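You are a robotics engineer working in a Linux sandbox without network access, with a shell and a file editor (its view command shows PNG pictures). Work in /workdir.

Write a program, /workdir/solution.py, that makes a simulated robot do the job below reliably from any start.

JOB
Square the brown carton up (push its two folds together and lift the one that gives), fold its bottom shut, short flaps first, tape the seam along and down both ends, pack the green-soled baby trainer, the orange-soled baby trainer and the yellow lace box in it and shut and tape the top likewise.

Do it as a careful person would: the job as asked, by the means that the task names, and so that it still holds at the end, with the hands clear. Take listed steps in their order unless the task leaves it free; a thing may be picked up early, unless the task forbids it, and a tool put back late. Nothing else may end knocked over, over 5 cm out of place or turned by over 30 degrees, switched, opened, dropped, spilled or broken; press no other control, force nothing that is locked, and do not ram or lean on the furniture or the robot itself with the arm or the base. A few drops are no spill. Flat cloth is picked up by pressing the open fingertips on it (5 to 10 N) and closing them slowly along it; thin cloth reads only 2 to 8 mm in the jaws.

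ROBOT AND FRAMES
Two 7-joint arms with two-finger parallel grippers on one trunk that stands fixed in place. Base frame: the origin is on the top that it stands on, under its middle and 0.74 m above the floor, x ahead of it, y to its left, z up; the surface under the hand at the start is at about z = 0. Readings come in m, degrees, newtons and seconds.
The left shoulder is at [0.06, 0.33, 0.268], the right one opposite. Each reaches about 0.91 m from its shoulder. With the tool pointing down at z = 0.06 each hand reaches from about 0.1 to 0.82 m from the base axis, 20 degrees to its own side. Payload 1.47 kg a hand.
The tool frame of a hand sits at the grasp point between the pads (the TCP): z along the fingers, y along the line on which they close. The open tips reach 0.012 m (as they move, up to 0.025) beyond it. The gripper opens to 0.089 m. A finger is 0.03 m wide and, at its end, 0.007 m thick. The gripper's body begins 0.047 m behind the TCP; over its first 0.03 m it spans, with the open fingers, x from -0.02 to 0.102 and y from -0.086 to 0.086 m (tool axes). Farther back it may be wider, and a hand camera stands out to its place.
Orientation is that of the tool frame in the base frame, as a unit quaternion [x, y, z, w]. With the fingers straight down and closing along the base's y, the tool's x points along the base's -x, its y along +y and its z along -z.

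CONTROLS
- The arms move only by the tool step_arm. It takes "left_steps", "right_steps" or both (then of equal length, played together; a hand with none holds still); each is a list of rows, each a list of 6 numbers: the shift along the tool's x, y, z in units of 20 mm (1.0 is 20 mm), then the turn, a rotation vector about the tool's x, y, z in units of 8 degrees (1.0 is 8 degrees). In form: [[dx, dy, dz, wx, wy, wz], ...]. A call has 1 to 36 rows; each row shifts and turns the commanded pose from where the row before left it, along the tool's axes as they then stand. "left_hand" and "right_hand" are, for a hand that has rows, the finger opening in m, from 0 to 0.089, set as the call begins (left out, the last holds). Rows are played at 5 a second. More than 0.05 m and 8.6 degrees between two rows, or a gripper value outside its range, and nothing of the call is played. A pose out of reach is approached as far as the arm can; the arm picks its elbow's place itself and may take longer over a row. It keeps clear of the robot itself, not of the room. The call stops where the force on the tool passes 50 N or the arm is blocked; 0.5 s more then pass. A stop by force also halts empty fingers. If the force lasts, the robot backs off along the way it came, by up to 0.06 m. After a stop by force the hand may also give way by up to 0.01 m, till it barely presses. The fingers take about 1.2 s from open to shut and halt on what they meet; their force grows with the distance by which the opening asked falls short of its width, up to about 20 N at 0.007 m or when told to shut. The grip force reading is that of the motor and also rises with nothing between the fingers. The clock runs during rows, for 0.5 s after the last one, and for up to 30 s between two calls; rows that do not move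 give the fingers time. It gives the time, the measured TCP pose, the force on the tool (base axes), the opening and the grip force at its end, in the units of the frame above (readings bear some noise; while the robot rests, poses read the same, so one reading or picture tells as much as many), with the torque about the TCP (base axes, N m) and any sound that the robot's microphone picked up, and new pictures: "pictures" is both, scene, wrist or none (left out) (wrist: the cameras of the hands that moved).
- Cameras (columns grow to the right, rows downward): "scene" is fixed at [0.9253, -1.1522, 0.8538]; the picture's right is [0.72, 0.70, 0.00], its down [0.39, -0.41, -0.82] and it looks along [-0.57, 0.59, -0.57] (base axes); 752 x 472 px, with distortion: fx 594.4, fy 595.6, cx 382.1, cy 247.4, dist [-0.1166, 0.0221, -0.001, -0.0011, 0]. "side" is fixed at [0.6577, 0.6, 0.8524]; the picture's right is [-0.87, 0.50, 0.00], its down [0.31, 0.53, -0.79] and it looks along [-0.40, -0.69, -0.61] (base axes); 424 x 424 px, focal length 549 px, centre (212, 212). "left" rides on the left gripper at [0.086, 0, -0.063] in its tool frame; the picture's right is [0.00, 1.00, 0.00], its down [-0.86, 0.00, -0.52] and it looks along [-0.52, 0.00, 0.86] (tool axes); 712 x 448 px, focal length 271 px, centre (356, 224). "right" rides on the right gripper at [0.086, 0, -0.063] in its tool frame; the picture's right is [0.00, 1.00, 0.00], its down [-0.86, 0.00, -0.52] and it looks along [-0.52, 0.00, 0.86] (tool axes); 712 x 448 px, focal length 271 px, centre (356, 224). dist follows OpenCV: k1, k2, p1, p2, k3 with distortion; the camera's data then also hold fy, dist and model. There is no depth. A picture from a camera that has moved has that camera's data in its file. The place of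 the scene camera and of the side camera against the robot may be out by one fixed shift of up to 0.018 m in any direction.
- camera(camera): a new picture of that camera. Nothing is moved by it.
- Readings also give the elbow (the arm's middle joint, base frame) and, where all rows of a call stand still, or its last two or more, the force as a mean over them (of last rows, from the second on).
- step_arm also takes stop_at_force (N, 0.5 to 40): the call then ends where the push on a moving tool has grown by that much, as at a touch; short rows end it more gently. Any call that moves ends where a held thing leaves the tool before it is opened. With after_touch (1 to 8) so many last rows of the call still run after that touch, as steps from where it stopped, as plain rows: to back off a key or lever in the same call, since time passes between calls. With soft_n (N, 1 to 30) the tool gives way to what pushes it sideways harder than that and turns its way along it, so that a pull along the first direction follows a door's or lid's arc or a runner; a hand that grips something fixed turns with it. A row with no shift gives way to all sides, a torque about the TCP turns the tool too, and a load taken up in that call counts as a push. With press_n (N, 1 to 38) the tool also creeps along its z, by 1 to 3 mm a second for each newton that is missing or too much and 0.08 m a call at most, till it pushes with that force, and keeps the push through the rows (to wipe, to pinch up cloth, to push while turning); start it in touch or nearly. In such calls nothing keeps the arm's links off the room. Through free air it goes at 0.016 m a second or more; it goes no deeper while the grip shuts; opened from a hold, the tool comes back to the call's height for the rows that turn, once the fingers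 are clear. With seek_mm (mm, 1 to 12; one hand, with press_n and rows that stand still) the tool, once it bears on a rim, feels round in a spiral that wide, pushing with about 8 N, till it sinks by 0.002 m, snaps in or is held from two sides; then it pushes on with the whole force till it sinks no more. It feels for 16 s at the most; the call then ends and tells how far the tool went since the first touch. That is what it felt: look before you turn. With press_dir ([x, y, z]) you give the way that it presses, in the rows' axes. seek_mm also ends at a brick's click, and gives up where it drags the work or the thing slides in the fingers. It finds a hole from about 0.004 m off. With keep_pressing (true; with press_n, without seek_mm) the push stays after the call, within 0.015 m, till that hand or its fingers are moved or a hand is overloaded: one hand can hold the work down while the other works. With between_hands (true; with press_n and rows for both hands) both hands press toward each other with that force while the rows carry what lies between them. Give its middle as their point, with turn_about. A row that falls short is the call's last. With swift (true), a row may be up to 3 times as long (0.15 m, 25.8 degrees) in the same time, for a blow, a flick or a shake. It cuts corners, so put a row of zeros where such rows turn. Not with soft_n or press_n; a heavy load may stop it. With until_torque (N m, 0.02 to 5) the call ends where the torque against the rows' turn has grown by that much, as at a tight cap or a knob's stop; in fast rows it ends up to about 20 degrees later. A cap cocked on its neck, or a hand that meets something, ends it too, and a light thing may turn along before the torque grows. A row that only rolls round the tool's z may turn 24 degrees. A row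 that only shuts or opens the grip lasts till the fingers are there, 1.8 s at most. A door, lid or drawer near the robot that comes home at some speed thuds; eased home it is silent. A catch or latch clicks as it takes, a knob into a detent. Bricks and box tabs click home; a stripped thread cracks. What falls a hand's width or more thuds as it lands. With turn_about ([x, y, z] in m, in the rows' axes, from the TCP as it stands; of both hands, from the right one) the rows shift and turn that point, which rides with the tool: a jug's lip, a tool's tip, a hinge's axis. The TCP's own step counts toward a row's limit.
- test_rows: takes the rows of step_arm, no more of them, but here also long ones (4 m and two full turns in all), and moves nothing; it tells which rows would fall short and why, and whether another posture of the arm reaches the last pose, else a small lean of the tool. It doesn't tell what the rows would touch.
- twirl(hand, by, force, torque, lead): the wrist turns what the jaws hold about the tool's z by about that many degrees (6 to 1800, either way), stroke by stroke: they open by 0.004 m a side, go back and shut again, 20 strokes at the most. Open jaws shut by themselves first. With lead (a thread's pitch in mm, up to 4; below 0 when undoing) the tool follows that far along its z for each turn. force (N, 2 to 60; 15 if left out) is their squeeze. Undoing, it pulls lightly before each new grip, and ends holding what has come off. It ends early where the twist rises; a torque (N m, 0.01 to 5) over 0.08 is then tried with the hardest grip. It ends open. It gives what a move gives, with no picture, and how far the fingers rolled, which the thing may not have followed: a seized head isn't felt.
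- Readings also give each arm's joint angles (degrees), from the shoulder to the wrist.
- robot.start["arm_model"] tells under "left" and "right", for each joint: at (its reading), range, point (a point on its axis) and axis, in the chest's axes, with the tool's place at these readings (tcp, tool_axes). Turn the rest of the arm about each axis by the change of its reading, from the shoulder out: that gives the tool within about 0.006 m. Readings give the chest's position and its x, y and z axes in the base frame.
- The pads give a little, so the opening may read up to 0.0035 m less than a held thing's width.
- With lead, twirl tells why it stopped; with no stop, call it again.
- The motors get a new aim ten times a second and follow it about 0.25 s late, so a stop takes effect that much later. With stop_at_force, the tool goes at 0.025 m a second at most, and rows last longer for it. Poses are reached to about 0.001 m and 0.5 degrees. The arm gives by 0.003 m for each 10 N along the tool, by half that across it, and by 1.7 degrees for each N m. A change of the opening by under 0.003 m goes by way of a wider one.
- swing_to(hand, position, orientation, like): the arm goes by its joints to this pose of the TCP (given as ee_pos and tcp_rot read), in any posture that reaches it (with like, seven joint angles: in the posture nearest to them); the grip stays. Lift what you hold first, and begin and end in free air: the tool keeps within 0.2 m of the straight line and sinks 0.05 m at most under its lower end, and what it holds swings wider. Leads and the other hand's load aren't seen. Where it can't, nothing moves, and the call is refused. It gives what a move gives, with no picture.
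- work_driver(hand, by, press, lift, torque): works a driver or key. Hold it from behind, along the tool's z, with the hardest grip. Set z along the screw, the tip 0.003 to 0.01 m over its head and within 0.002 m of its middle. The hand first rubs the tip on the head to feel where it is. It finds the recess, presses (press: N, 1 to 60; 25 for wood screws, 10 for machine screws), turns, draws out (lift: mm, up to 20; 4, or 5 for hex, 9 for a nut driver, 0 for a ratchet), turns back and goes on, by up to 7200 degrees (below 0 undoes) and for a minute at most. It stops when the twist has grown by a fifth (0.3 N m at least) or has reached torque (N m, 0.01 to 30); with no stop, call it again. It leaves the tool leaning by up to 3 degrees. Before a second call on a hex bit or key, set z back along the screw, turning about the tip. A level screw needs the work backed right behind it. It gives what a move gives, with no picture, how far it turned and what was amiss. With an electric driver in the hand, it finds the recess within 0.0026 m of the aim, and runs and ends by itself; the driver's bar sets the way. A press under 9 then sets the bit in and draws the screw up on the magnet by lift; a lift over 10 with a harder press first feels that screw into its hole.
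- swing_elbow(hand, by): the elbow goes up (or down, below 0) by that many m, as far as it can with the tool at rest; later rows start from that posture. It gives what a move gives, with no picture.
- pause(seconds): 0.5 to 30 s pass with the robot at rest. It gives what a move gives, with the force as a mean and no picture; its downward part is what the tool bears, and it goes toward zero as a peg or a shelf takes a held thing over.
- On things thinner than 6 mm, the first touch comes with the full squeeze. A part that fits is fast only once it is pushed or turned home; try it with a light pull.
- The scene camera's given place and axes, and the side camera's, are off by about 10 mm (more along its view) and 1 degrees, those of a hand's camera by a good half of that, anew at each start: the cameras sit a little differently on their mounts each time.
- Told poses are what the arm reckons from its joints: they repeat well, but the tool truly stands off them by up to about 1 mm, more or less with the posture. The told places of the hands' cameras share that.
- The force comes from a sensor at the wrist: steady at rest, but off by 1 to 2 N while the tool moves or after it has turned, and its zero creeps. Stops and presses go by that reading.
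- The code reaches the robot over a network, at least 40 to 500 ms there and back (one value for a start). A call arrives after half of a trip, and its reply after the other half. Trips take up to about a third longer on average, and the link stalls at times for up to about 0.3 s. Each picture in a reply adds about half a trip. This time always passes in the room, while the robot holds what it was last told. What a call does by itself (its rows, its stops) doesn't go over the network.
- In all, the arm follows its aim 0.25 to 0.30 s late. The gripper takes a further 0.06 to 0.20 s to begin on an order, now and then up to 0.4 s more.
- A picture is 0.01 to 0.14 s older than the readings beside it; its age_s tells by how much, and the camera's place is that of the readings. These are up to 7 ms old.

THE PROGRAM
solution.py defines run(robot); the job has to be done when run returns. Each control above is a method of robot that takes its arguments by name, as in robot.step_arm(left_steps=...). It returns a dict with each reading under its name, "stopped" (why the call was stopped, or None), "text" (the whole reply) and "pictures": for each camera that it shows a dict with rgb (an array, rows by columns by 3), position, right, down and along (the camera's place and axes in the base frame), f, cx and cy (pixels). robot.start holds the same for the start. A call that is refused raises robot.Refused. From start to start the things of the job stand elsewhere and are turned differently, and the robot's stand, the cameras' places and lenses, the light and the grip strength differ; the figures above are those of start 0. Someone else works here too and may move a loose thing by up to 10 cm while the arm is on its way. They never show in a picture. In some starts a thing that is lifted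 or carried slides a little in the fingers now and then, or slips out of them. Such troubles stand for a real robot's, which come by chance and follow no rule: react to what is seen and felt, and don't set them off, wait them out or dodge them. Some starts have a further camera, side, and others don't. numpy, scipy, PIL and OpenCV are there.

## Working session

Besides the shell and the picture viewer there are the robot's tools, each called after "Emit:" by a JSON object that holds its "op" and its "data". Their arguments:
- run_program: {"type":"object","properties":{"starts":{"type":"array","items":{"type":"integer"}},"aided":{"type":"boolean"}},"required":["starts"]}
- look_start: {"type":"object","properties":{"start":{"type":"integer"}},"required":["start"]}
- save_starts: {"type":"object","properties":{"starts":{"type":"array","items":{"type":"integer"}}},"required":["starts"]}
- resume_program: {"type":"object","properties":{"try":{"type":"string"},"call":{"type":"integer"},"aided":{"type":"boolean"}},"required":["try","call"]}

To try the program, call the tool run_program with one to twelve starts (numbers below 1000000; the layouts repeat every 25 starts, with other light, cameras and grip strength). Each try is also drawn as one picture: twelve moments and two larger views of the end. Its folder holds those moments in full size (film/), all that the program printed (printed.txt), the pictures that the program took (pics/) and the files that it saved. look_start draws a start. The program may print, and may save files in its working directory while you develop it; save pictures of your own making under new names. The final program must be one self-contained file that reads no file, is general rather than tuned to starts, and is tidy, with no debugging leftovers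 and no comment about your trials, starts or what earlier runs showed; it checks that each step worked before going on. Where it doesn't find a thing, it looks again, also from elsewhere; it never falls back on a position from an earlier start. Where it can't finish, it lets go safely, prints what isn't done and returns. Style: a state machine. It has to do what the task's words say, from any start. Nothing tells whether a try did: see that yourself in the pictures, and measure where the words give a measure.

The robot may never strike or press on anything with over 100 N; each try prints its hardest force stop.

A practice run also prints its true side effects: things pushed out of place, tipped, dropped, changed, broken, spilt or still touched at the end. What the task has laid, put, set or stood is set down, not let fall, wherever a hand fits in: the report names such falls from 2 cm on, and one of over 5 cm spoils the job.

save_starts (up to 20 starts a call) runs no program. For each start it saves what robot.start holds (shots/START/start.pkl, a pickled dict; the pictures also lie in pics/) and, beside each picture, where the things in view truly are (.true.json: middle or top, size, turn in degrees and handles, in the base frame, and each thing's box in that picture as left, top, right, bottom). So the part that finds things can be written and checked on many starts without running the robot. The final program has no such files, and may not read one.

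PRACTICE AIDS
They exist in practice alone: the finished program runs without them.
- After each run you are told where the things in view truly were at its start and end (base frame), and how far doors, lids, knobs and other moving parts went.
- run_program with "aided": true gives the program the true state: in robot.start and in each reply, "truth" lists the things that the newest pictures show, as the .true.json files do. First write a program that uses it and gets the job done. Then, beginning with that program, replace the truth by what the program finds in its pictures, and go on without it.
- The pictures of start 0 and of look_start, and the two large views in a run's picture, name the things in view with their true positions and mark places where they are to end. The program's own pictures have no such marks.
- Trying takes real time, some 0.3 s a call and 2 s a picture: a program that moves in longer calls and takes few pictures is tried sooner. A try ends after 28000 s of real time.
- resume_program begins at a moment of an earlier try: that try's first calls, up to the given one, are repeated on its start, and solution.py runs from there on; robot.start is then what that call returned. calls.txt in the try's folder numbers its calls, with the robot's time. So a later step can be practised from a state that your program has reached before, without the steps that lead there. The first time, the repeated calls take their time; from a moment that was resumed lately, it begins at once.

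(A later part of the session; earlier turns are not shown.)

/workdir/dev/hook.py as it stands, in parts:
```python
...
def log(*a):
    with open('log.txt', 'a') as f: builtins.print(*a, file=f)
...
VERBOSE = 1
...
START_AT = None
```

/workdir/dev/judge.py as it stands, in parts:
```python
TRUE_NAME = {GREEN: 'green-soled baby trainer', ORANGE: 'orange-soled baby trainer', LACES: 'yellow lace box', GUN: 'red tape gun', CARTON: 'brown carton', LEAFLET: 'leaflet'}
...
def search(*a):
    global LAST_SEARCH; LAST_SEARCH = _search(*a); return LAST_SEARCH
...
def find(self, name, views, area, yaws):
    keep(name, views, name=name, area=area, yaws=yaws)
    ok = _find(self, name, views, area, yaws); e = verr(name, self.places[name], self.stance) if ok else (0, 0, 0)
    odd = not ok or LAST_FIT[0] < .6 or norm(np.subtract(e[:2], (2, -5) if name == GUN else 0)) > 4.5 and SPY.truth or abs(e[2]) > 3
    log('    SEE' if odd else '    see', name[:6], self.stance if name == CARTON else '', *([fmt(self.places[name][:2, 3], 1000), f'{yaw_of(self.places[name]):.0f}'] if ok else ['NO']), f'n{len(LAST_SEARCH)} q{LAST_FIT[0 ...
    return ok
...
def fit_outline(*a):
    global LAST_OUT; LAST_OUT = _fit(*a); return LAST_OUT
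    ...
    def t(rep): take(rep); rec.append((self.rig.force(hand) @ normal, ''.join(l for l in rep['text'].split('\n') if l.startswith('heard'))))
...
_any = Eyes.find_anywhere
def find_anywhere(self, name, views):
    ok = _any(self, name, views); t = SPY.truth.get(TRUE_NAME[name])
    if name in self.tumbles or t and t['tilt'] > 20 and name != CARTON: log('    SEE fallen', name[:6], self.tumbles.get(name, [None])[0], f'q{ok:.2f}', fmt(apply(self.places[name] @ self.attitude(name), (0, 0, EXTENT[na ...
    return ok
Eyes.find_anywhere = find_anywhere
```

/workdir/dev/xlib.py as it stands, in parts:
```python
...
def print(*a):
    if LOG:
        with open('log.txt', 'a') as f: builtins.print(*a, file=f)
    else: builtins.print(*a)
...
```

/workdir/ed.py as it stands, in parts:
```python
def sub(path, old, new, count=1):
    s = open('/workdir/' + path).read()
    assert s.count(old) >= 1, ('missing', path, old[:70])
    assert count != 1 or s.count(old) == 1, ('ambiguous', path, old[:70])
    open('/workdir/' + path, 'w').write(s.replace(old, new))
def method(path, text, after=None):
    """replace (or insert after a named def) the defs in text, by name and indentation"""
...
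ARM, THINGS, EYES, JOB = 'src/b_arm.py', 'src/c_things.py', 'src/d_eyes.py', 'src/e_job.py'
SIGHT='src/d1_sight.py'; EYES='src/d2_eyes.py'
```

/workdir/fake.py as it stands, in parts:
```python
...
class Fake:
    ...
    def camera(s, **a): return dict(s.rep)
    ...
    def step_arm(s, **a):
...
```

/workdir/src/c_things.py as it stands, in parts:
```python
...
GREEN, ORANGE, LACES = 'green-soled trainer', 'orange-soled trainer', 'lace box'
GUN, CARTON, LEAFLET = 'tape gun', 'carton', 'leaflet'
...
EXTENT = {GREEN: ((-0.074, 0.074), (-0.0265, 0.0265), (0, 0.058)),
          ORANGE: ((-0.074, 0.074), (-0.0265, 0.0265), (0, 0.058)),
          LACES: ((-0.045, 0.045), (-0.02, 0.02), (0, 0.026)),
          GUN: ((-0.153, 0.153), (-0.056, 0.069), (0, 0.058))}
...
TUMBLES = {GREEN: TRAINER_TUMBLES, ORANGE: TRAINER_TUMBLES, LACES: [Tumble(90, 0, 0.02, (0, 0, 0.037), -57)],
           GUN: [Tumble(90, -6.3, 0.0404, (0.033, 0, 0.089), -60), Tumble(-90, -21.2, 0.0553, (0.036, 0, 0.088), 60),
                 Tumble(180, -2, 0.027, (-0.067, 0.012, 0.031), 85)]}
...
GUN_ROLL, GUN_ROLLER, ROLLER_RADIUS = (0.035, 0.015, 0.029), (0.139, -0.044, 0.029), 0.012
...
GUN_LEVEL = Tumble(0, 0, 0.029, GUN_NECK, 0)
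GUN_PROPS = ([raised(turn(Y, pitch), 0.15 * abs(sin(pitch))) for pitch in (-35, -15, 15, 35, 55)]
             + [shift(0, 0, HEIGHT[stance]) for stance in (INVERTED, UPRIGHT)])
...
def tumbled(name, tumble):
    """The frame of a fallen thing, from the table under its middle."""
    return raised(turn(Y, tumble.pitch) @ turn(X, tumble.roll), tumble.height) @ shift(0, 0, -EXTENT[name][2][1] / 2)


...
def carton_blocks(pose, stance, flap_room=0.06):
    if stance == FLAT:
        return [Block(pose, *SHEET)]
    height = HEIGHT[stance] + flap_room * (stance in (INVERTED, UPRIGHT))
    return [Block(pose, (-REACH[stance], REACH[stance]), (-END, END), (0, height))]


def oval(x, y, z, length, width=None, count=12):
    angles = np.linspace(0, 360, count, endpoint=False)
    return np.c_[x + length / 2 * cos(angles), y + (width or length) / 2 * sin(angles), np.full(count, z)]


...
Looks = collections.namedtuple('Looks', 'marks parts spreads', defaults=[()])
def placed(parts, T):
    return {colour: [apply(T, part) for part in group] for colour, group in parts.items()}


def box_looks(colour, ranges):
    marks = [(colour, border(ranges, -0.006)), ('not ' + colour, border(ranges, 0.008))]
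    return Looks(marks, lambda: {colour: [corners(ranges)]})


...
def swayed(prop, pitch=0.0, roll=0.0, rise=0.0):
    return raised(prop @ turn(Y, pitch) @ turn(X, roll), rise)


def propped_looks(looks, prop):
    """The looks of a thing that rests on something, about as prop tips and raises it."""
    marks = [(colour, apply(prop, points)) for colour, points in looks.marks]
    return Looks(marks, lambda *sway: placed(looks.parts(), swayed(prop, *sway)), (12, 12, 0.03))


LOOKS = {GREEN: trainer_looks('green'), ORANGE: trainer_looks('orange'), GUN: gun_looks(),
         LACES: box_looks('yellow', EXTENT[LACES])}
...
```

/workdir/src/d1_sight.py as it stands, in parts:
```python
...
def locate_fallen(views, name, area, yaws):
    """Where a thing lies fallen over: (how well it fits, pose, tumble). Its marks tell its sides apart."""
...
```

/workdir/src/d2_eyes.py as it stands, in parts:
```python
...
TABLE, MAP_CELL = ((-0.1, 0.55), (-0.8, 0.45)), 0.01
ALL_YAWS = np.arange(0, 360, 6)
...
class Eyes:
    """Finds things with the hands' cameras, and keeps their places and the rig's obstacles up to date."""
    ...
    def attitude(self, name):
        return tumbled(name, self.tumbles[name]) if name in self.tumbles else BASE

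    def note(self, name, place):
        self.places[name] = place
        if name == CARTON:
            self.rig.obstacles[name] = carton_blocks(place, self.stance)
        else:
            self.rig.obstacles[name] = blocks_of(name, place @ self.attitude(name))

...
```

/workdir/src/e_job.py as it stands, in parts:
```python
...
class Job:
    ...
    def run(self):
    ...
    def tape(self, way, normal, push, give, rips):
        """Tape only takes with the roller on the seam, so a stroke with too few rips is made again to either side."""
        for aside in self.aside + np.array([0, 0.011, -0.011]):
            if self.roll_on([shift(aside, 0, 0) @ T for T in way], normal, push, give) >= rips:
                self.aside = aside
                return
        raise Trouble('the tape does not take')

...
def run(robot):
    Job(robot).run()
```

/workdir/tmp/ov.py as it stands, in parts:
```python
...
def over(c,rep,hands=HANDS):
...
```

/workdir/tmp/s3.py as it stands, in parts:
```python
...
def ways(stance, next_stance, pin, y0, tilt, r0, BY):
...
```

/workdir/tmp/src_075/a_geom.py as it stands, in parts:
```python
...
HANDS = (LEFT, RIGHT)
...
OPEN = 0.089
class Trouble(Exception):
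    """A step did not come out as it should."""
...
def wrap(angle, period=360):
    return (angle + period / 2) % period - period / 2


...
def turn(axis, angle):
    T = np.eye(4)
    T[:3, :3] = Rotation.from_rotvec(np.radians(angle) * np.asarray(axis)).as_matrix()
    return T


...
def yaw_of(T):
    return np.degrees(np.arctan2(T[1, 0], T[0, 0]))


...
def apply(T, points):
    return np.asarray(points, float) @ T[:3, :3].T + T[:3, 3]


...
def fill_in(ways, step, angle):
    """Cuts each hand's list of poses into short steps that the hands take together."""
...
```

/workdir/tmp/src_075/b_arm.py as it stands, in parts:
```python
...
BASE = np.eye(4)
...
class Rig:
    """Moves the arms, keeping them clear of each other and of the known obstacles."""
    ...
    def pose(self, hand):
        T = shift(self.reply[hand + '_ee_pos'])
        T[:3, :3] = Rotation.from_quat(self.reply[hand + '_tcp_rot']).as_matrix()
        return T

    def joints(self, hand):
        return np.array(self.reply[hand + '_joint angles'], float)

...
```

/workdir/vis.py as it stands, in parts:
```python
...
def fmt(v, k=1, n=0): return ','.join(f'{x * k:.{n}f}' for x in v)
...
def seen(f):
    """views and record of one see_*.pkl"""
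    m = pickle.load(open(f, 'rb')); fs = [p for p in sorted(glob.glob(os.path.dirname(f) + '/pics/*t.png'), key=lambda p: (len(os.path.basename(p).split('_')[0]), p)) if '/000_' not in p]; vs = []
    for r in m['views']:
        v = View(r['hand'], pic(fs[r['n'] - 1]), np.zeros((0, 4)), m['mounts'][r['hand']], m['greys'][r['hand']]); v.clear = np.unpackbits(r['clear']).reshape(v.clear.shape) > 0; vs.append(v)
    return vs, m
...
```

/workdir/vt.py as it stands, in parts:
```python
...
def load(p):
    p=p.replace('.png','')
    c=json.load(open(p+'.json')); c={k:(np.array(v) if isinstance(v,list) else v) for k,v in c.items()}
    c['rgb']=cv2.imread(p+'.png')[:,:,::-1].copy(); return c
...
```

View /workdir/tmp/m.png

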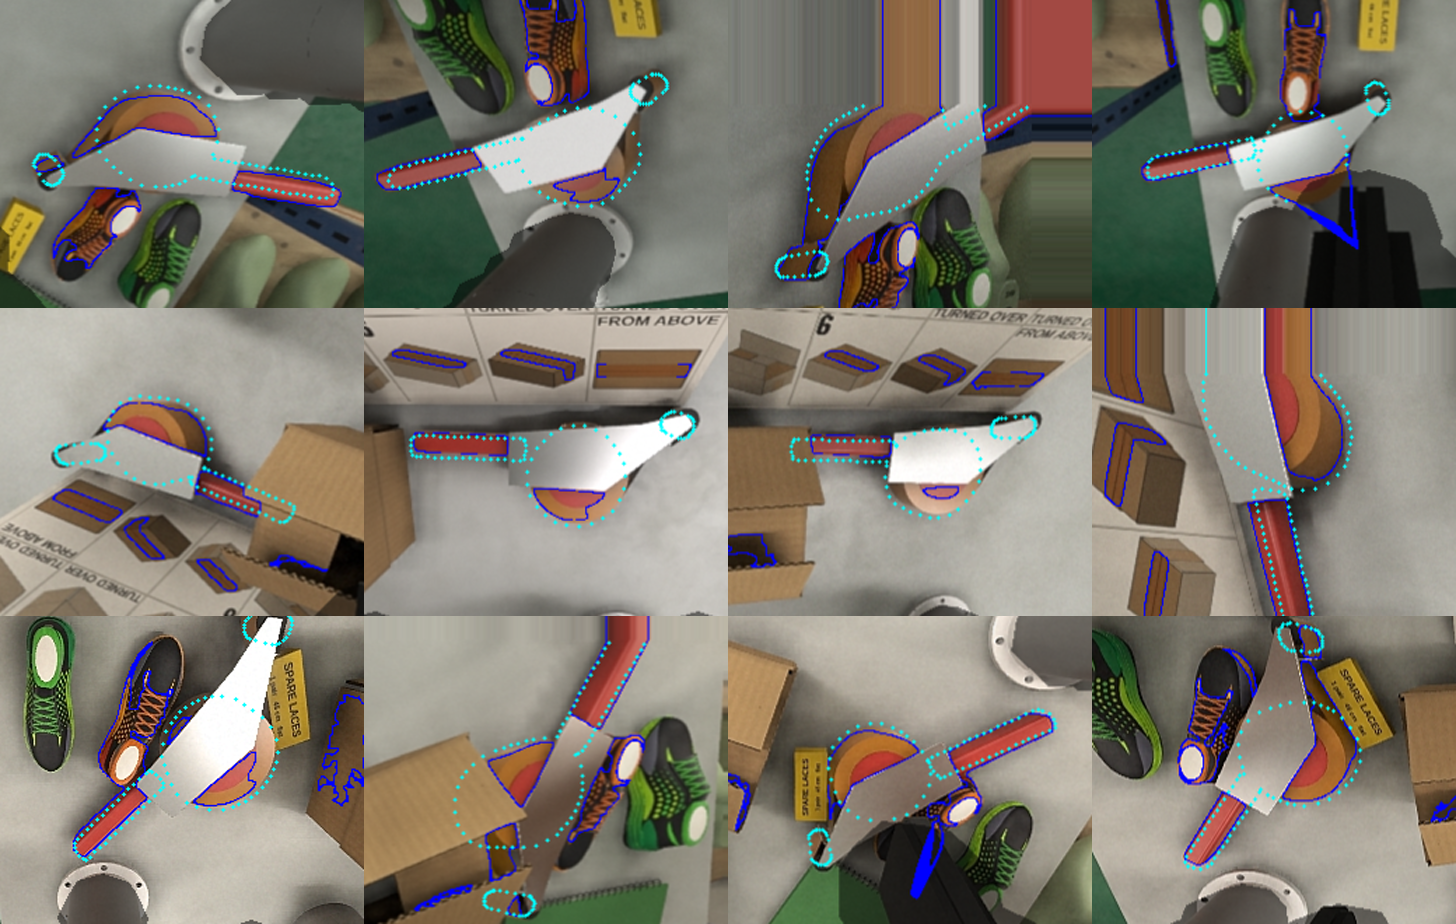

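```bash
cd /workdir && python3 - <<'EOF'
from ed import *
method(THINGS, '''
def fallen_looks(name, tumble):
    frame, side = tumbled(name, tumble), np.sign(tumble.roll)
    if name == LACES:
        return box_looks('yellow', np.sort(apply(frame, np.transpose(EXTENT[name])).T))
    if name == GUN:
        colour, drums = 'red or orange', ((0.035, 0.015, 0.106), (*GUN_ROLLER[:2], 2 * ROLLER_RADIUS))
        roll, roller = (np.vstack([oval(x, y, z, size, count=24) for z in (0.005, 0.053)]) for x, y, size in drums)
        parts, on_roll = [gun_handle(), roll, roller], oval(*GUN_ROLL, 0.085, 0.004)
        if tumble.roll == 180:
            # Its plate is then on top, and hides all but the handle's end and a part of the roll.
            parts, on_roll = [gun_handle(-0.042), roll[roll[:, 1] > 0.02]], oval(0.035, 0.052, 0.012, 0.05, 0.004)
        marks = [('red', apply(frame, oval(-0.122, -0.012, 0.029, 0.055, 0.004))), (colour, apply(frame, on_roll))]
    else:
        (colour, parts), _ = LOOKS[name].parts().items()
        marks = [({GREEN: 'green', ORANGE: 'red'}[name], oval(-0.046, 0.009 * side, 0.041, 0.036, 0.006)),
                 ('black', oval(0, 0.028 * side, 0.026, 0.1, 0.002)),
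                 (colour, oval(-0.035, -0.018 * side, 0.028, 0.04, 0.006)),
                 (colour[4:], oval(0.055, -0.028 * side, 0.004, 0.02, 0.004))]
    return Looks(marks, lambda: placed({colour: parts}, frame))

def gun_handle(front=-0.026):
    return np.array([(x, -0.012 + y, 0.029 + z) for x in (-0.152, front) for y, z, _ in oval(0, 0, 0, 0.024, 0.036)])
''')
method(SIGHT, '''
def locate_propped(views, area, yaws):
    """Where the gun rests on something: (how well it fits, pose, the tumble that has the same side up)."""
    tumbles, options = (GUN_LEVEL, *TUMBLES[GUN]), [(0, BASE)]
    for tumble, prop in itertools.product(tumbles, GUN_PROPS):
        looks = propped_looks(LOOKS[GUN, tumble], prop)
        for start in search(views, looks.marks, area, yaws)[:1]:
            fit, place, sway = fit_outline(views, looks, start)
            options.append((fit, place @ swayed(prop, *sway) @ tumbled(GUN, tumble)))
    fit, T = max(options, key=lambda option: option[0])
    tumble = max(tumbles, key=lambda tumble: T[2] @ turn(X, tumble.roll)[2])
    return fit, T @ inv(tumbled(GUN, tumble)), tumble
''')
EOF
cat > tmp/gunsee.py <<'EOF'
from vis import *
P=int(os.environ.get('P',0)); RUNS=os.environ.get('RUNS','0[67]*')
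done=set(); k=0
for f in sorted(glob.glob(f'runs/{RUNS}/see_*tape.pkl')):
    m=pickle.load(open(f,'rb')); t=m['truth'].get('red tape gun')
    if len(m['views'])<8 or not t or t['tilt']<8: continue
    key=(f[:17],round(t['centre'][0],2),round(t['centre'][1],2))
    if key in done: continue
    done.add(key); k+=1
    if k%2!=P: continue
    try: vs,m=seen(f)
    except Exception as e: continue
    class R: obstacles={}
    e=Eyes(R); e.stance,e.flaps=m['stance'],m['flaps']; e.note(CARTON,m['places'][CARTON]); t0=time.time()
    q=e.find_anywhere(GUN,vs); G=e.places.get(GUN,BASE)@e.attitude(GUN)
    print(f[5:25],f"t{t['tilt']} z{t['centre'][2]*1000:.0f} q{q:.2f}",e.tumbles.get(GUN,[None])[0],'e',fmt(apply(G,(-.002,.005,.029))-t['centre'],1000),f"{wrap(yaw_of(G)-t['yaw']):.0f} t{np.degrees(np.arccos(G[2,2]))-t['tilt']:.0f} prop {np.degrees(np.arccos(min(1,e.places.get(GUN,BASE)[2,2]))):.0f} {time.time()-t0:.0f}s")
EOF
cat par; T=560 ./par tmp/gunsee.py | cut -c1-110
```

```text
#!/bin/bash
cd /workdir; export OMP_NUM_THREADS=1 OPENBLAS_NUM_THREADS=1; for p in 0 1; do cat "$@" | P=$p timeout ${T:-550} python3 -u - > tmp/o$p 2>&1 & done; wait; cat tmp/o0 tmp/o1
066_start26/see_0405 t90 z46 q0.84 90 e -1,1,-1 -1 t-0 prop 0 4s
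068_start10/see_0146 t90 z49 q0.85 -90 e 2,1,1 1 t-0 prop 0 5s
068_start13/see_0127 t90 z49 q0.85 -90 e 1,1,1 0 t-0 prop 0 3s
068_start22/see_0130 t176 z27 q0.81 180 e 2,0,-0 0 t2 prop 0 3s
068_start6/see_0180_ t90 z52 q0.63 -90 e 1,-0,-2 1 t-0 prop 0 5s
068_start9/see_0129_ t90 z50 q0.58 -90 e 1,-1,-0 1 t-0 prop 0 7s
069_start16/see_0144 t176 z27 q0.90 180 e 2,1,-0 2 t2 prop 0 5s
069_start22/see_0164 t176 z27 q0.77 180 e 1,-0,-0 1 t2 prop 0 4s
069_start22/see_0237 t90 z49 q0.70 -90 e 2,-1,1 0 t-0 prop 0 5s
069_start6/see_0178_ t180 z29 q0.72 180 e 0,1,-2 1 t-2 prop 0 5s
069_start7/see_0165_ t90 z49 q0.75 -90 e 1,1,1 0 t-0 prop 0 4s
071_start16/see_0504 t176 z27 q0.83 180 e 1,1,-0 0 t2 prop 0 3s
071_start22/see_0162 t90 z49 q0.84 -90 e 1,-0,1 0 t-0 prop 0 5s
071_start22/see_0486 t176 z27 q0.88 180 e 2,1,-0 0 t2 prop 0 5s
071_start3/see_0370_ t176 z27 q0.88 180 e 1,-1,-0 0 t2 prop 0 4s
071_start3/see_0430_ t90 z49 q0.63 -90 e 1,3,1 -0 t-0 prop 0 5s
071_start6/see_0269_ t90 z52 q0.67 -90 e 1,-0,-2 0 t-0 prop 0 6s
071_start9/see_0158_ t180 z29 q0.57 180 e 2,1,-2 -1 t-2 prop 0 4s
071_start9/see_0407_ t180 z29 q0.65 180 e 1,1,-2 1 t-2 prop 0 4s
073_start39/see_0712 t90 z46 q0.77 90 e 2,0,-1 -0 t-0 prop 0 5s
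076_start53/see_0272 t90 z87 q0.74 -90 e -0,0,-0 1 t-0 prop 70 23s
076_start55/see_0315 t90 z77 q0.78 -90 e -1,1,3 -0 t2 prop 47 20s
076_start56/see_0345 t90 z72 q0.70 -90 e 1,-1,3 0 t1 prop 34 21s
076_start60/see_0286 t16 z38 q0.87 None e -2,-2,-9 -1 t-16 prop 0 1s
076_start64/see_0257 t176 z27 q0.80 180 e 1,-1,-0 0 t2 prop 0 7s
060_start21/see_0436 t90 z49 q0.84 -90 e -2,2,1 1 t-0 prop 0 5s
068_start1/see_0128_ t90 z52 q0.73 -90 e 1,-2,-2 1 t-0 prop 0 5s
068_start12/see_0145 t90 z50 q0.59 -90 e -0,1,-0 0 t-0 prop 0 2s
068_start16/see_0145 t176 z27 q0.89 180 e 3,2,-0 1 t2 prop 0 3s
068_start3/see_0205_ t176 z27 q0.86 180 e 2,-1,-0 1 t2 prop 0 3s
068_start7/see_0130_ t90 z46 q0.78 90 e 2,1,-1 0 t-0 prop 0 4s
069_start10/see_0152 t90 z49 q0.80 -90 e 1,0,1 0 t-0 prop 0 6s
069_start16/see_0181 t176 z27 q0.63 180 e 2,-3,-0 1 t2 prop 0 4s
069_start22/see_0202 t176 z27 q0.77 180 e 2,-4,-0 2 t2 prop 0 4s
069_start3/see_0131_ t90 z49 q0.77 -90 e -0,-0,1 -0 t-0 prop 0 4s
069_start7/see_0130_ t176 z27 q0.69 180 e 0,-0,-0 0 t2 prop 0 4s
069_start9/see_0163_ t90 z49 q0.64 -90 e 1,1,1 1 t-0 prop 0 6s
071_start16/see_0543 t90 z49 q0.72 -90 e 1,1,1 -1 t-0 prop 0 5s
071_start22/see_0433 t176 z27 q0.89 180 e 1,1,-0 1 t2 prop 0 5s
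071_start3/see_0184_ t90 z49 q0.86 -90 e 0,0,1 0 t-0 prop 0 7s
071_start3/see_0397_ t176 z27 q0.81 180 e 1,2,-0 -0 t2 prop 0 7s
071_start6/see_0160_ t90 z52 q0.71 -90 e 0,-0,-2 0 t-0 prop 0 7s
071_start9/see_0127_ t180 z29 q0.68 180 e 1,0,-2 2 t-2 prop 0 4s
071_start9/see_0236_ t90 z49 q0.68 -90 e -0,0,1 -0 t-0 prop 0 4s
071_start9/see_0445_ t90 z49 q0.65 -90 e 1,0,1 -0 t-0 prop 0 6s
074_start75/see_0855 t90 z46 q0.56 90 e -3,-3,-1 -1 t-0 prop 0 16s
076_start53/see_0420 t176 z27 q0.80 180 e 1,0,-0 1 t2 prop 0 6s
076_start55/see_0498 t19 z50 q0.59 None e -8,-3,-21 11 t-19 prop 0 18s
076_start58/see_0270 t179 z29 q0.51 180 e -2,7,-2 1 t-1 prop 0 14s
076_start61/see_0417 t93 z402 q0.00 None e -283,-110,-373 -107 t-93 prop 0 11s
```

```bash
cd /workdir && python3 - <<'EOF'
from ed import *
method(EYES, '''
    def find_anywhere(self, name, views):
        """As find, for a thing that may be anywhere on the table and may have fallen over."""
        self.tumbles.pop(name, None)
        seen_before = name in self.places
        fit = self.find(name, views, TABLE, ALL_YAWS)
        if fit < 0.75 and name in TUMBLES:
            fallen_fit, place, tumble = locate_fallen(views, name, TABLE, ALL_YAWS)
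            if fallen_fit > max(fit, 0.45):
                fit, self.tumbles[name] = fallen_fit, tumble
                self.note(name, place)
        if fit < 0.65 and name == GUN and seen_before:
            return self.find_propped(views, max(fit + 0.1, 0.5)) or fit
        return fit

    def find_propped(self, views, least_fit):
        """As find, for a gun that has fallen against or onto something."""
        walls = carton_blocks(self.places[CARTON], self.stance, flap_room=0)
        for view in views:
            view.screens = walls
        fit, place, tumble = locate_propped(views, TABLE, ALL_YAWS)
        if fit < least_fit:
            return 0
        self.tumbles[GUN], self.rig.obstacles[CARTON] = tumble, walls
        self.note(GUN, place)
        return fit
''')
sub(EYES, "        seen_before = name in self.places\n", "        seen_before = {name, CARTON} <= set(self.places)\n")
EOF
cat > dev/slips.py <<'EOF'
MAX_STEPS = 260; VERBOSE = 1
DROPS = collections.Counter(); BUSY = False
def chance(kind):
    if not JOB.held or BUSY: return 0
    name, st = JOB.held[0], JOB.state; names = [f.name for f in traceback.extract_stack()]
    if 'grip' in names or 'touch' in names or 'roll_on' in names or 'bear_down' in names or 'draw_out' in names: return 0
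    if DROPS[JOB.eyes.stance, name == GUN] >= 2: return 0
    if st == 'hold_flaps': return .3 * (kind == 'swing')
    return dict(take_gun=.25, tape_last_end=.3, put_gun_down=.15, put_gun_back=.1, clear_bench=.07, pack=.1, put_upright=.03, lay_gun_ready=.05).get(st, 0)
def let_slip(rig):
    name, hand, hold = JOB.held; DROPS[JOB.eyes.stance, name == GUN] += 1; w = rig.width(hand)
    for width in (min(w + .03, OPEN), 0): rig.reply = rig.robot.step_arm(**{hand + '_steps': [[0] * 6] * 4, hand + '_hand': width})
    for cam in ('scene', 'side'):
        try: cv2.imwrite(f'drop_{SPY.n:04d}_{cam}.jpg', rig.robot.camera(camera=cam)['pictures'][cam]['rgb'][:, :, ::-1])
        except Exception: pass
    t = SPY.truth.get(TRUE_NAME[name])
    log('####', name[:5], JOB.eyes.stance[:3], JOB.state, SPY.n, 'from', fmt(rig.pose(hand)[:3, 3], 1000), 'to', t and f"{fmt(t['centre'], 1000)} y{t['yaw']:.0f} t{t['tilt']}", f'w{rig.width(hand) * 1000:.0f}')
    rig.aim.update({h: rig.pose(h) for h in HANDS}); JOB.failures.clear(); JOB.visits.clear()
    raise Trouble('x')
_swing, _move = Rig.swing, Rig.move
def swing(self, hand, goal):
    global BUSY
    if not (JOB.held and JOB.held[1] == hand and RNG.random() < chance('swing')): return _swing(self, hand, goal)
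    BUSY = True
    try: _swing(self, hand, self.joints(hand) + RNG.uniform(.1, 1) * (goal - self.joints(hand))); let_slip(self)
    finally: BUSY = False
def move(self, ways, widths=None, step=.025, angle=6., settle=0, **o):
    global BUSY
    if not (JOB.held and JOB.held[1] in ways and RNG.random() < chance('move')): return _move(self, ways, widths, step, angle, settle, **o)
    hand = JOB.held[1]; path = fill_in({hand: [self.aim[hand], *ways[hand]]}, step, angle)[hand][1:]; path = path[:RNG.integers(len(path)) + 1]
    if path[-1][2, 3] < .09: return _move(self, ways, widths, step, angle, settle, **o)
    BUSY = True
    try: _move(self, {hand: path}, widths, step * 1.01, angle * 1.01, **o); let_slip(self)
    finally: BUSY = False
Rig.swing, Rig.move = swing, move
def print(*a):
    if a[0].startswith('Not'): builtins.print(a[0], a[1][:30])
def main(job):
    global RNG, TRIES
    TRIES = 3; RNG = np.random.default_rng(int(job.rig.robot.start['pictures']['left']['rgb'].sum()))
    job.state = START_AT or job.state; job.run()
EOF
RUNS="076_start5[35]" T=300 ./par tmp/gunsee.py | cut -c1-110; ./mk judge slips
```

```text
076_start53/see_0420 t176 z27 q0.80 180 e 1,0,-0 1 t2 prop 0 7s
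076_start55/see_0498 t19 z50 q0.59 None e -8,-3,-21 11 t-19 prop 0 8s
076_start53/see_0272 t90 z87 q0.49 90 e -0,17,-42 1 t-0 prop 0 7s
076_start55/see_0315 t90 z77 q0.00 None e -261,213,-48 67 t-90 prop 0 6s
```

```bash
cd /workdir && ls runs | tail -1 && sed -i "s/e.note(CARTON,m\['places'\]\[CARTON\]); t0/e.note(CARTON,m['places'][CARTON]); e.places[GUN]=BASE; t0/" tmp/gunsee.py && RUNS="076_start5[356]" T=400 ./par tmp/gunsee.py | cut -c1-110; grep -n -A26 "def find_anywhere" src/d2_eyes.py
```

```text
076_start65
076_start53/see_0420 t176 z27 q0.80 180 e 1,0,-0 1 t2 prop 0 5s
076_start55/see_0498 t19 z50 q0.96 0 e -2,1,-3 0 t0 prop 19 33s
076_start53/see_0272 t90 z87 q0.74 -90 e -0,0,-0 1 t-0 prop 70 28s
076_start55/see_0315 t90 z77 q0.78 -90 e -1,1,3 -0 t2 prop 47 32s
076_start56/see_0345 t90 z72 q0.70 -90 e 1,-1,3 0 t0 prop 34 30s
133:    def find_anywhere(self, name, views):
134-        """As find, for a thing that may be anywhere on the table and may have fallen over."""
135-        self.tumbles.pop(name, None)
136-        seen_before = {name, CARTON} <= set(self.places)
137-        fit = self.find(name, views, TABLE, ALL_YAWS)
138-        if fit < 0.75 and name in TUMBLES:
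139-            fallen_fit, place, tumble = locate_fallen(views, name, TABLE, ALL_YAWS)
140-            if fallen_fit > max(fit, 0.45):
141-                fit, self.tumbles[name] = fallen_fit, tumble
142-                self.note(name, place)
143-        if fit < 0.65 and name == GUN and seen_before:
144-            return self.find_propped(views, max(fit + 0.1, 0.5)) or fit
145-        return fit
146-
147-    def find_propped(self, views, least_fit):
148-        """As find, for a gun that has fallen against or onto something."""
149-        walls = carton_blocks(self.places[CARTON], self.stance, flap_room=0)
150-        for view in views:
151-            view.screens = walls
152-        fit, place, tumble = locate_propped(views, TABLE, ALL_YAWS)
153-        if fit < least_fit:
154-            return 0
155-        self.tumbles[GUN], self.rig.obstacles[CARTON] = tumble, walls
156-        self.note(GUN, place)
157-        return fit
158-
159-    def spot(self, name, hand):
```

```bash
cd /workdir && ./mk judge slips
```

```text
(no output)
```

Emit:
{"op": "run_program", "data": {"starts": [66,68,69,70,71,72,73,74,76,77,78,79], "aided": true}}

```text
start 66: the program ran to its end; ended at 1641 s after 866 calls; force stops 0; side effects: none; picture: runs/077_start66/film.png
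truly, at the start (base frame, m): brown carton middle [0.126, -0.095, 0.002], turned -90.0 degrees; brown carton inside top [0.086, -0.095, 0.079], turned -90.0 degrees; orange-soled baby trainer middle [0.206, 0.11, 0.029], turned -86.0 degrees; yellow lace box middle [-0.001, 0.17, 0.013], turned 175.0 degrees; leaflet middle [0.485, -0.17, 0.133], turned -90.0 degrees; notebook middle [0.501, 0.295, 0.007], turned -10.0 degrees; brown carton left top flap middle [0.206, -0.06, 0.008], turned to 0.0 degrees (shut 90.0, open 0.0); brown carton front top flap middle [0.21, -0.095, 0.002], turned to 0.0 degrees (shut 90.0, open 0.0); brown carton back top flap middle [0.21, -0.245, 0.011], turned to 0.0 degrees (shut 90.0, open 0.0); brown carton left wall middle [0.126, -0.06, 0.008], turned to 2.0 degrees (shut 90.0, open 0.0); brown carton back wall middle [0.126, -0.245, 0.011], turned to 178.0 degrees (shut 90.0, open 0.0)
truly, at the end (base frame, m): brown carton middle [0.348, -0.031, 0.047], turned -91.0 degrees; brown carton right top flap middle [0.269, -0.107, 0.089], turned to 90.0 degrees (shut 90.0, open 0.0); leaflet middle [0.485, -0.17, 0.133], turned -90.0 degrees; brown carton right wall middle [0.27, -0.145, 0.047], turned to 87.7 degrees (shut 90.0, open 0.0); red tape gun middle [0.161, -0.528, 0.029], turned 10.0 degrees; notebook middle [0.501, 0.295, 0.007], turned -10.0 degrees; brown carton left top flap middle [0.274, 0.041, 0.089], turned to 90.0 degrees (shut 90.0, open 0.0); brown carton left wall middle [0.273, 0.079, 0.047], turned to 87.7 degrees (shut 90.0, open 0.0); brown carton front top flap middle [0.31, -0.031, 0.093], turned to 90.3 degrees (shut 90.0, open 0.0); brown carton back top flap middle [0.233, -0.035, 0.093], turned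 to 90.3 degrees (shut 90.0, open 0.0); brown carton right bottom flap middle [0.269, -0.107, 0.005], turned to 89.7 degrees (shut 90.0, open 0.0)
truly, parts that move: brown carton left top flap turns from 90 (shut) to 0 (open) degrees: 0 at the start, 0 to 107.5 on the way, 90 at the end; brown carton front top flap turns from 90 (shut) to 0 (open) degrees: 0 at the start, -1.5 to 90.8 on the way, 90.3 at the end; brown carton back top flap turns from 90 (shut) to 0 (open) degrees: 0 at the start, -0.2 to 90.3 on the way, 90.3 at the end; brown carton left wall turns from 90 (shut) to 0 (open) degrees: 2 at the start, 2 to 135 on the way, 87.7 at the end; brown carton back wall turns from 90 (shut) to 0 (open) degrees: 178 at the start, 45 to 178 on the way, 92.3 at the end; brown carton back bottom flap turns from 90 (shut) to 0 (open) degrees: 0 at the start, 0 to 90.3 on the way, 90 at the end; brown carton left bottom flap turns from 90 (shut) to 0 (open) degrees: 0 at the start, 0 to 150.9 on the way, 89.7 at the end; brown carton front bottom flap turns from 90 (shut) to 0 (open) degrees: 0 at the start, 0 to 90.3 on the way, 90 at the end

start 68: the program ran to its end; ended at 1621 s after 863 calls; force stops 0; side effects: none; picture: runs/077_start68/film.png
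truly, at the start (base frame, m): brown carton middle [0.18, -0.201, 0.002], turned -95.0 degrees; green-soled baby trainer middle [0.204, 0.16, 0.029], turned -74.0 degrees; brown carton inside top [0.14, -0.198, 0.079], turned -95.0 degrees; orange-soled baby trainer middle [0.15, -0.013, 0.029], turned 103.0 degrees; yellow lace box middle [0.061, 0.132, 0.013], turned 169.0 degrees; leaflet middle [0.46, -0.304, 0.133], turned -96.0 degrees; notebook middle [0.501, 0.195, 0.007], turned -10.0 degrees; red tape gun middle [0.135, -0.555, 0.029], turned -2.0 degrees; brown carton back top flap middle [0.251, -0.357, 0.011], turned to 0.0 degrees (shut 90.0, open 0.0); pen pot middle [0.501, -0.735, 0.049], turned -90.0 degrees; brown carton back wall middle [0.167, -0.351, 0.011], turned to 178.0 degrees (shut 90.0, open 0.0); brown carton left top flap middle [0.262, -0.173, 0.008], turned to 0.0 degrees (shut 90.0, open 0.0)
truly, at the end (base frame, m): brown carton middle [0.351, -0.034, 0.047], turned -91.0 degrees; green-soled baby trainer middle [0.318, 0.373, 0.029], turned 78.0 degrees; brown carton inside top [0.274, -0.032, 0.008], turned -91.0 degrees; orange-soled baby trainer middle [0.307, 0.321, 0.021], turned 84.0 degrees; yellow lace box middle [0.33, 0.02, 0.02], turned 89.0 degrees; brown carton left top flap middle [0.276, 0.076, 0.127], turned to 0.3 degrees (shut 90.0, open 0.0); brown carton left wall middle [0.276, 0.076, 0.047], turned to 87.4 degrees (shut 90.0, open 0.0); notebook middle [0.501, 0.195, 0.007], turned -10.0 degrees; brown carton left bottom flap middle [0.277, 0.038, 0.006], turned to 89.8 degrees (shut 90.0, open 0.0); brown carton right top flap middle [0.272, -0.147, 0.127], turned to 0.3 degrees (shut 90.0, open 0.0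); leaflet middle [0.46, -0.304, 0.133], turned -96.0 degrees; brown carton front top flap middle [0.351, -0.034, 0.131], turned to 0.5 degrees (shut 90.0, open 0.0); brown carton back top flap middle [0.198, -0.037, 0.131], turned to 1.4 degrees (shut 90.0, open 0.0); brown carton back wall middle [0.197, -0.037, 0.047], turned to 92.6 degrees (shut 90.0, open 0.0); brown carton front bottom flap middle [0.313, -0.033, 0.002], turned to 90.2 degrees (shut 90.0, open 0.0); brown carton back bottom flap middle [0.235, -0.038, 0.002], turned to 90.1 degrees (shut 90.0, open 0.0)
truly, parts that move: brown carton back top flap turns from 90 (shut) to 0 (open) degrees: 0 at the start, -0.2 to 3.5 on the way, 1.4 at the end; brown carton back wall turns from 90 (shut) to 0 (open) degrees: 178 at the start, 45 to 178 on the way, 92.6 at the end; brown carton left top flap turns from 90 (shut) to 0 (open) degrees: 0 at the start, 0 to 0.4 on the way, 0.3 at the end; brown carton front top flap turns from 90 (shut) to 0 (open) degrees: 0 at the start, -1.2 to 1.2 on the way, 0.5 at the end; brown carton back bottom flap turns from 90 (shut) to 0 (open) degrees: 0 at the start, 0 to 90.3 on the way, 90.1 at the end; brown carton left wall turns from 90 (shut) to 0 (open) degrees: 2 at the start, 2 to 135 on the way, 87.4 at the end; brown carton front bottom flap turns from 90 (shut) to 0 (open) degrees: 0 at the start, 0 to 90.3 on the way, 90.2 at the end; brown carton left bottom flap turns from 90 (shut) to 0 (open) degrees: 0 at the start, 0 to 151.2 on the way, 89.8 at the end
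Not done: pack the orange-soled trainer,

start 69: the program ran to its end; ended at 944 s after 452 calls; force stops 0; side effects: none; picture: runs/077_start69/film.png
truly, at the start (base frame, m): brown carton middle [0.126, -0.095, 0.002], turned -90.0 degrees; green-soled baby trainer middle [0.237, 0.273, 0.029], turned -18.0 degrees; brown carton inside top [0.086, -0.095, 0.079], turned -90.0 degrees; orange-soled baby trainer middle [0.26, 0.075, 0.029], turned 71.0 degrees; yellow lace box middle [0.097, 0.188, 0.013], turned 2.0 degrees; leaflet middle [0.485, -0.17, 0.133], turned -90.0 degrees; notebook middle [0.501, 0.295, 0.007], turned -10.0 degrees; brown carton front top flap middle [0.21, -0.095, 0.002], turned to 0.0 degrees (shut 90.0, open 0.0); brown carton left top flap middle [0.206, -0.06, 0.008], turned to 0.0 degrees (shut 90.0, open 0.0); brown carton back top flap middle [0.21, -0.245, 0.011], turned to 0.0 degrees (shut 90.0, open 0.0); brown carton right top flap middle [0.206, -0.28, 0.004], turned to -0.0 degrees (shut 90.0, open 0.0); brown carton left wall middle [0.126, -0.06, 0.008], turned to 2.0 degrees (shut 90.0, open 0.0); brown carton back wall middle [0.126, -0.245, 0.011], turned to 178.0 degrees (shut 90.0, open 0.0); brown carton right wall middle [0.126, -0.28, 0.004], turned to 2.0 degrees (shut 90.0, open 0.0)
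truly, at the end (base frame, m): brown carton middle [0.126, -0.095, 0.002], turned -90.0 degrees; green-soled baby trainer middle [0.322, 0.289, 0.029], turned 90.0 degrees; brown carton inside top [0.086, -0.095, 0.079], turned -90.0 degrees; orange-soled baby trainer middle [0.309, 0.372, 0.029], turned -88.0 degrees; yellow lace box middle [0.31, 0.2, 0.013], turned -15.0 degrees; notebook middle [0.501, 0.295, 0.007], turned -10.0 degrees; brown carton left top flap middle [0.206, -0.06, 0.008], turned to 0.0 degrees (shut 90.0, open 0.0); brown carton front top flap middle [0.21, -0.095, 0.002], turned to 0.0 degrees (shut 90.0, open 0.0); brown carton left wall middle [0.126, -0.06, 0.008], turned to 2.0 degrees (shut 90.0, open 0.0); leaflet middle [0.485, -0.17, 0.133], turned -90.0 degrees; brown carton left bottom flap middle [0.046, -0.06, 0.008], turned to 0.0 degrees (shut 90.0, open 0.0); brown carton front bottom flap middle [0.042, -0.095, 0.002], turned to 0.0 degrees (shut 90.0, open 0.0)
truly, parts that move: brown carton front top flap turns from 90 (shut) to 0 (open) degrees: 0 at the start, 0 to 0 on the way, 0 at the end; brown carton left top flap turns from 90 (shut) to 0 (open) degrees: 0 at the start, 0 to 0 on the way, 0 at the end; brown carton back top flap turns from 90 (shut) to 0 (open) degrees: 0 at the start, 0 to 0 on the way, 0 at the end; brown carton right top flap turns from 90 (shut) to 0 (open) degrees: -0 at the start, -0 to -0 on the way, -0 at the end; brown carton left wall turns from 90 (shut) to 0 (open) degrees: 2 at the start, 2 to 2 on the way, 2 at the end; brown carton back wall turns from 90 (shut) to 0 (open) degrees: 178 at the start, 178 to 178 on the way, 178 at the end; brown carton right wall turns from 90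 (shut) to 0 (open) degrees: 2 at the start, 2 to 2 on the way, 2 at the end; brown carton back bottom flap turns from 90 (shut) to 0 (open) degrees: 0 at the start, 0 to 0 on the way, 0 at the end
Not done: square the carton up, shut and

start 70: the program ran to its end; ended at 953 s after 470 calls; force stops 0; side effects: pk laces was dropped, not set down; picture: runs/077_start70/film.png
truly, at the start (base frame, m): brown carton middle [0.126, -0.095, 0.002], turned -90.0 degrees; green-soled baby trainer middle [0.183, 0.231, 0.029], turned 141.0 degrees; brown carton inside top [0.086, -0.095, 0.079], turned -90.0 degrees; orange-soled baby trainer middle [0.206, 0.11, 0.029], turned -86.0 degrees; yellow lace box middle [0.0, 0.184, 0.013], turned -150.0 degrees; leaflet middle [0.485, -0.17, 0.133], turned -90.0 degrees; notebook middle [0.501, 0.295, 0.007], turned -10.0 degrees; brown carton front top flap middle [0.21, -0.095, 0.002], turned to 0.0 degrees (shut 90.0, open 0.0); brown carton left top flap middle [0.206, -0.06, 0.008], turned to 0.0 degrees (shut 90.0, open 0.0); brown carton back top flap middle [0.21, -0.245, 0.011], turned to 0.0 degrees (shut 90.0, open 0.0); brown carton right top flap middle [0.206, -0.28, 0.004], turned to -0.0 degrees (shut 90.0, open 0.0); brown carton left wall middle [0.126, -0.06, 0.008], turned to 2.0 degrees (shut 90.0, open 0.0); brown carton back wall middle [0.126, -0.245, 0.011], turned to 178.0 degrees (shut 90.0, open 0.0); brown carton right wall middle [0.126, -0.28, 0.004], turned to 2.0 degrees (shut 90.0, open 0.0)
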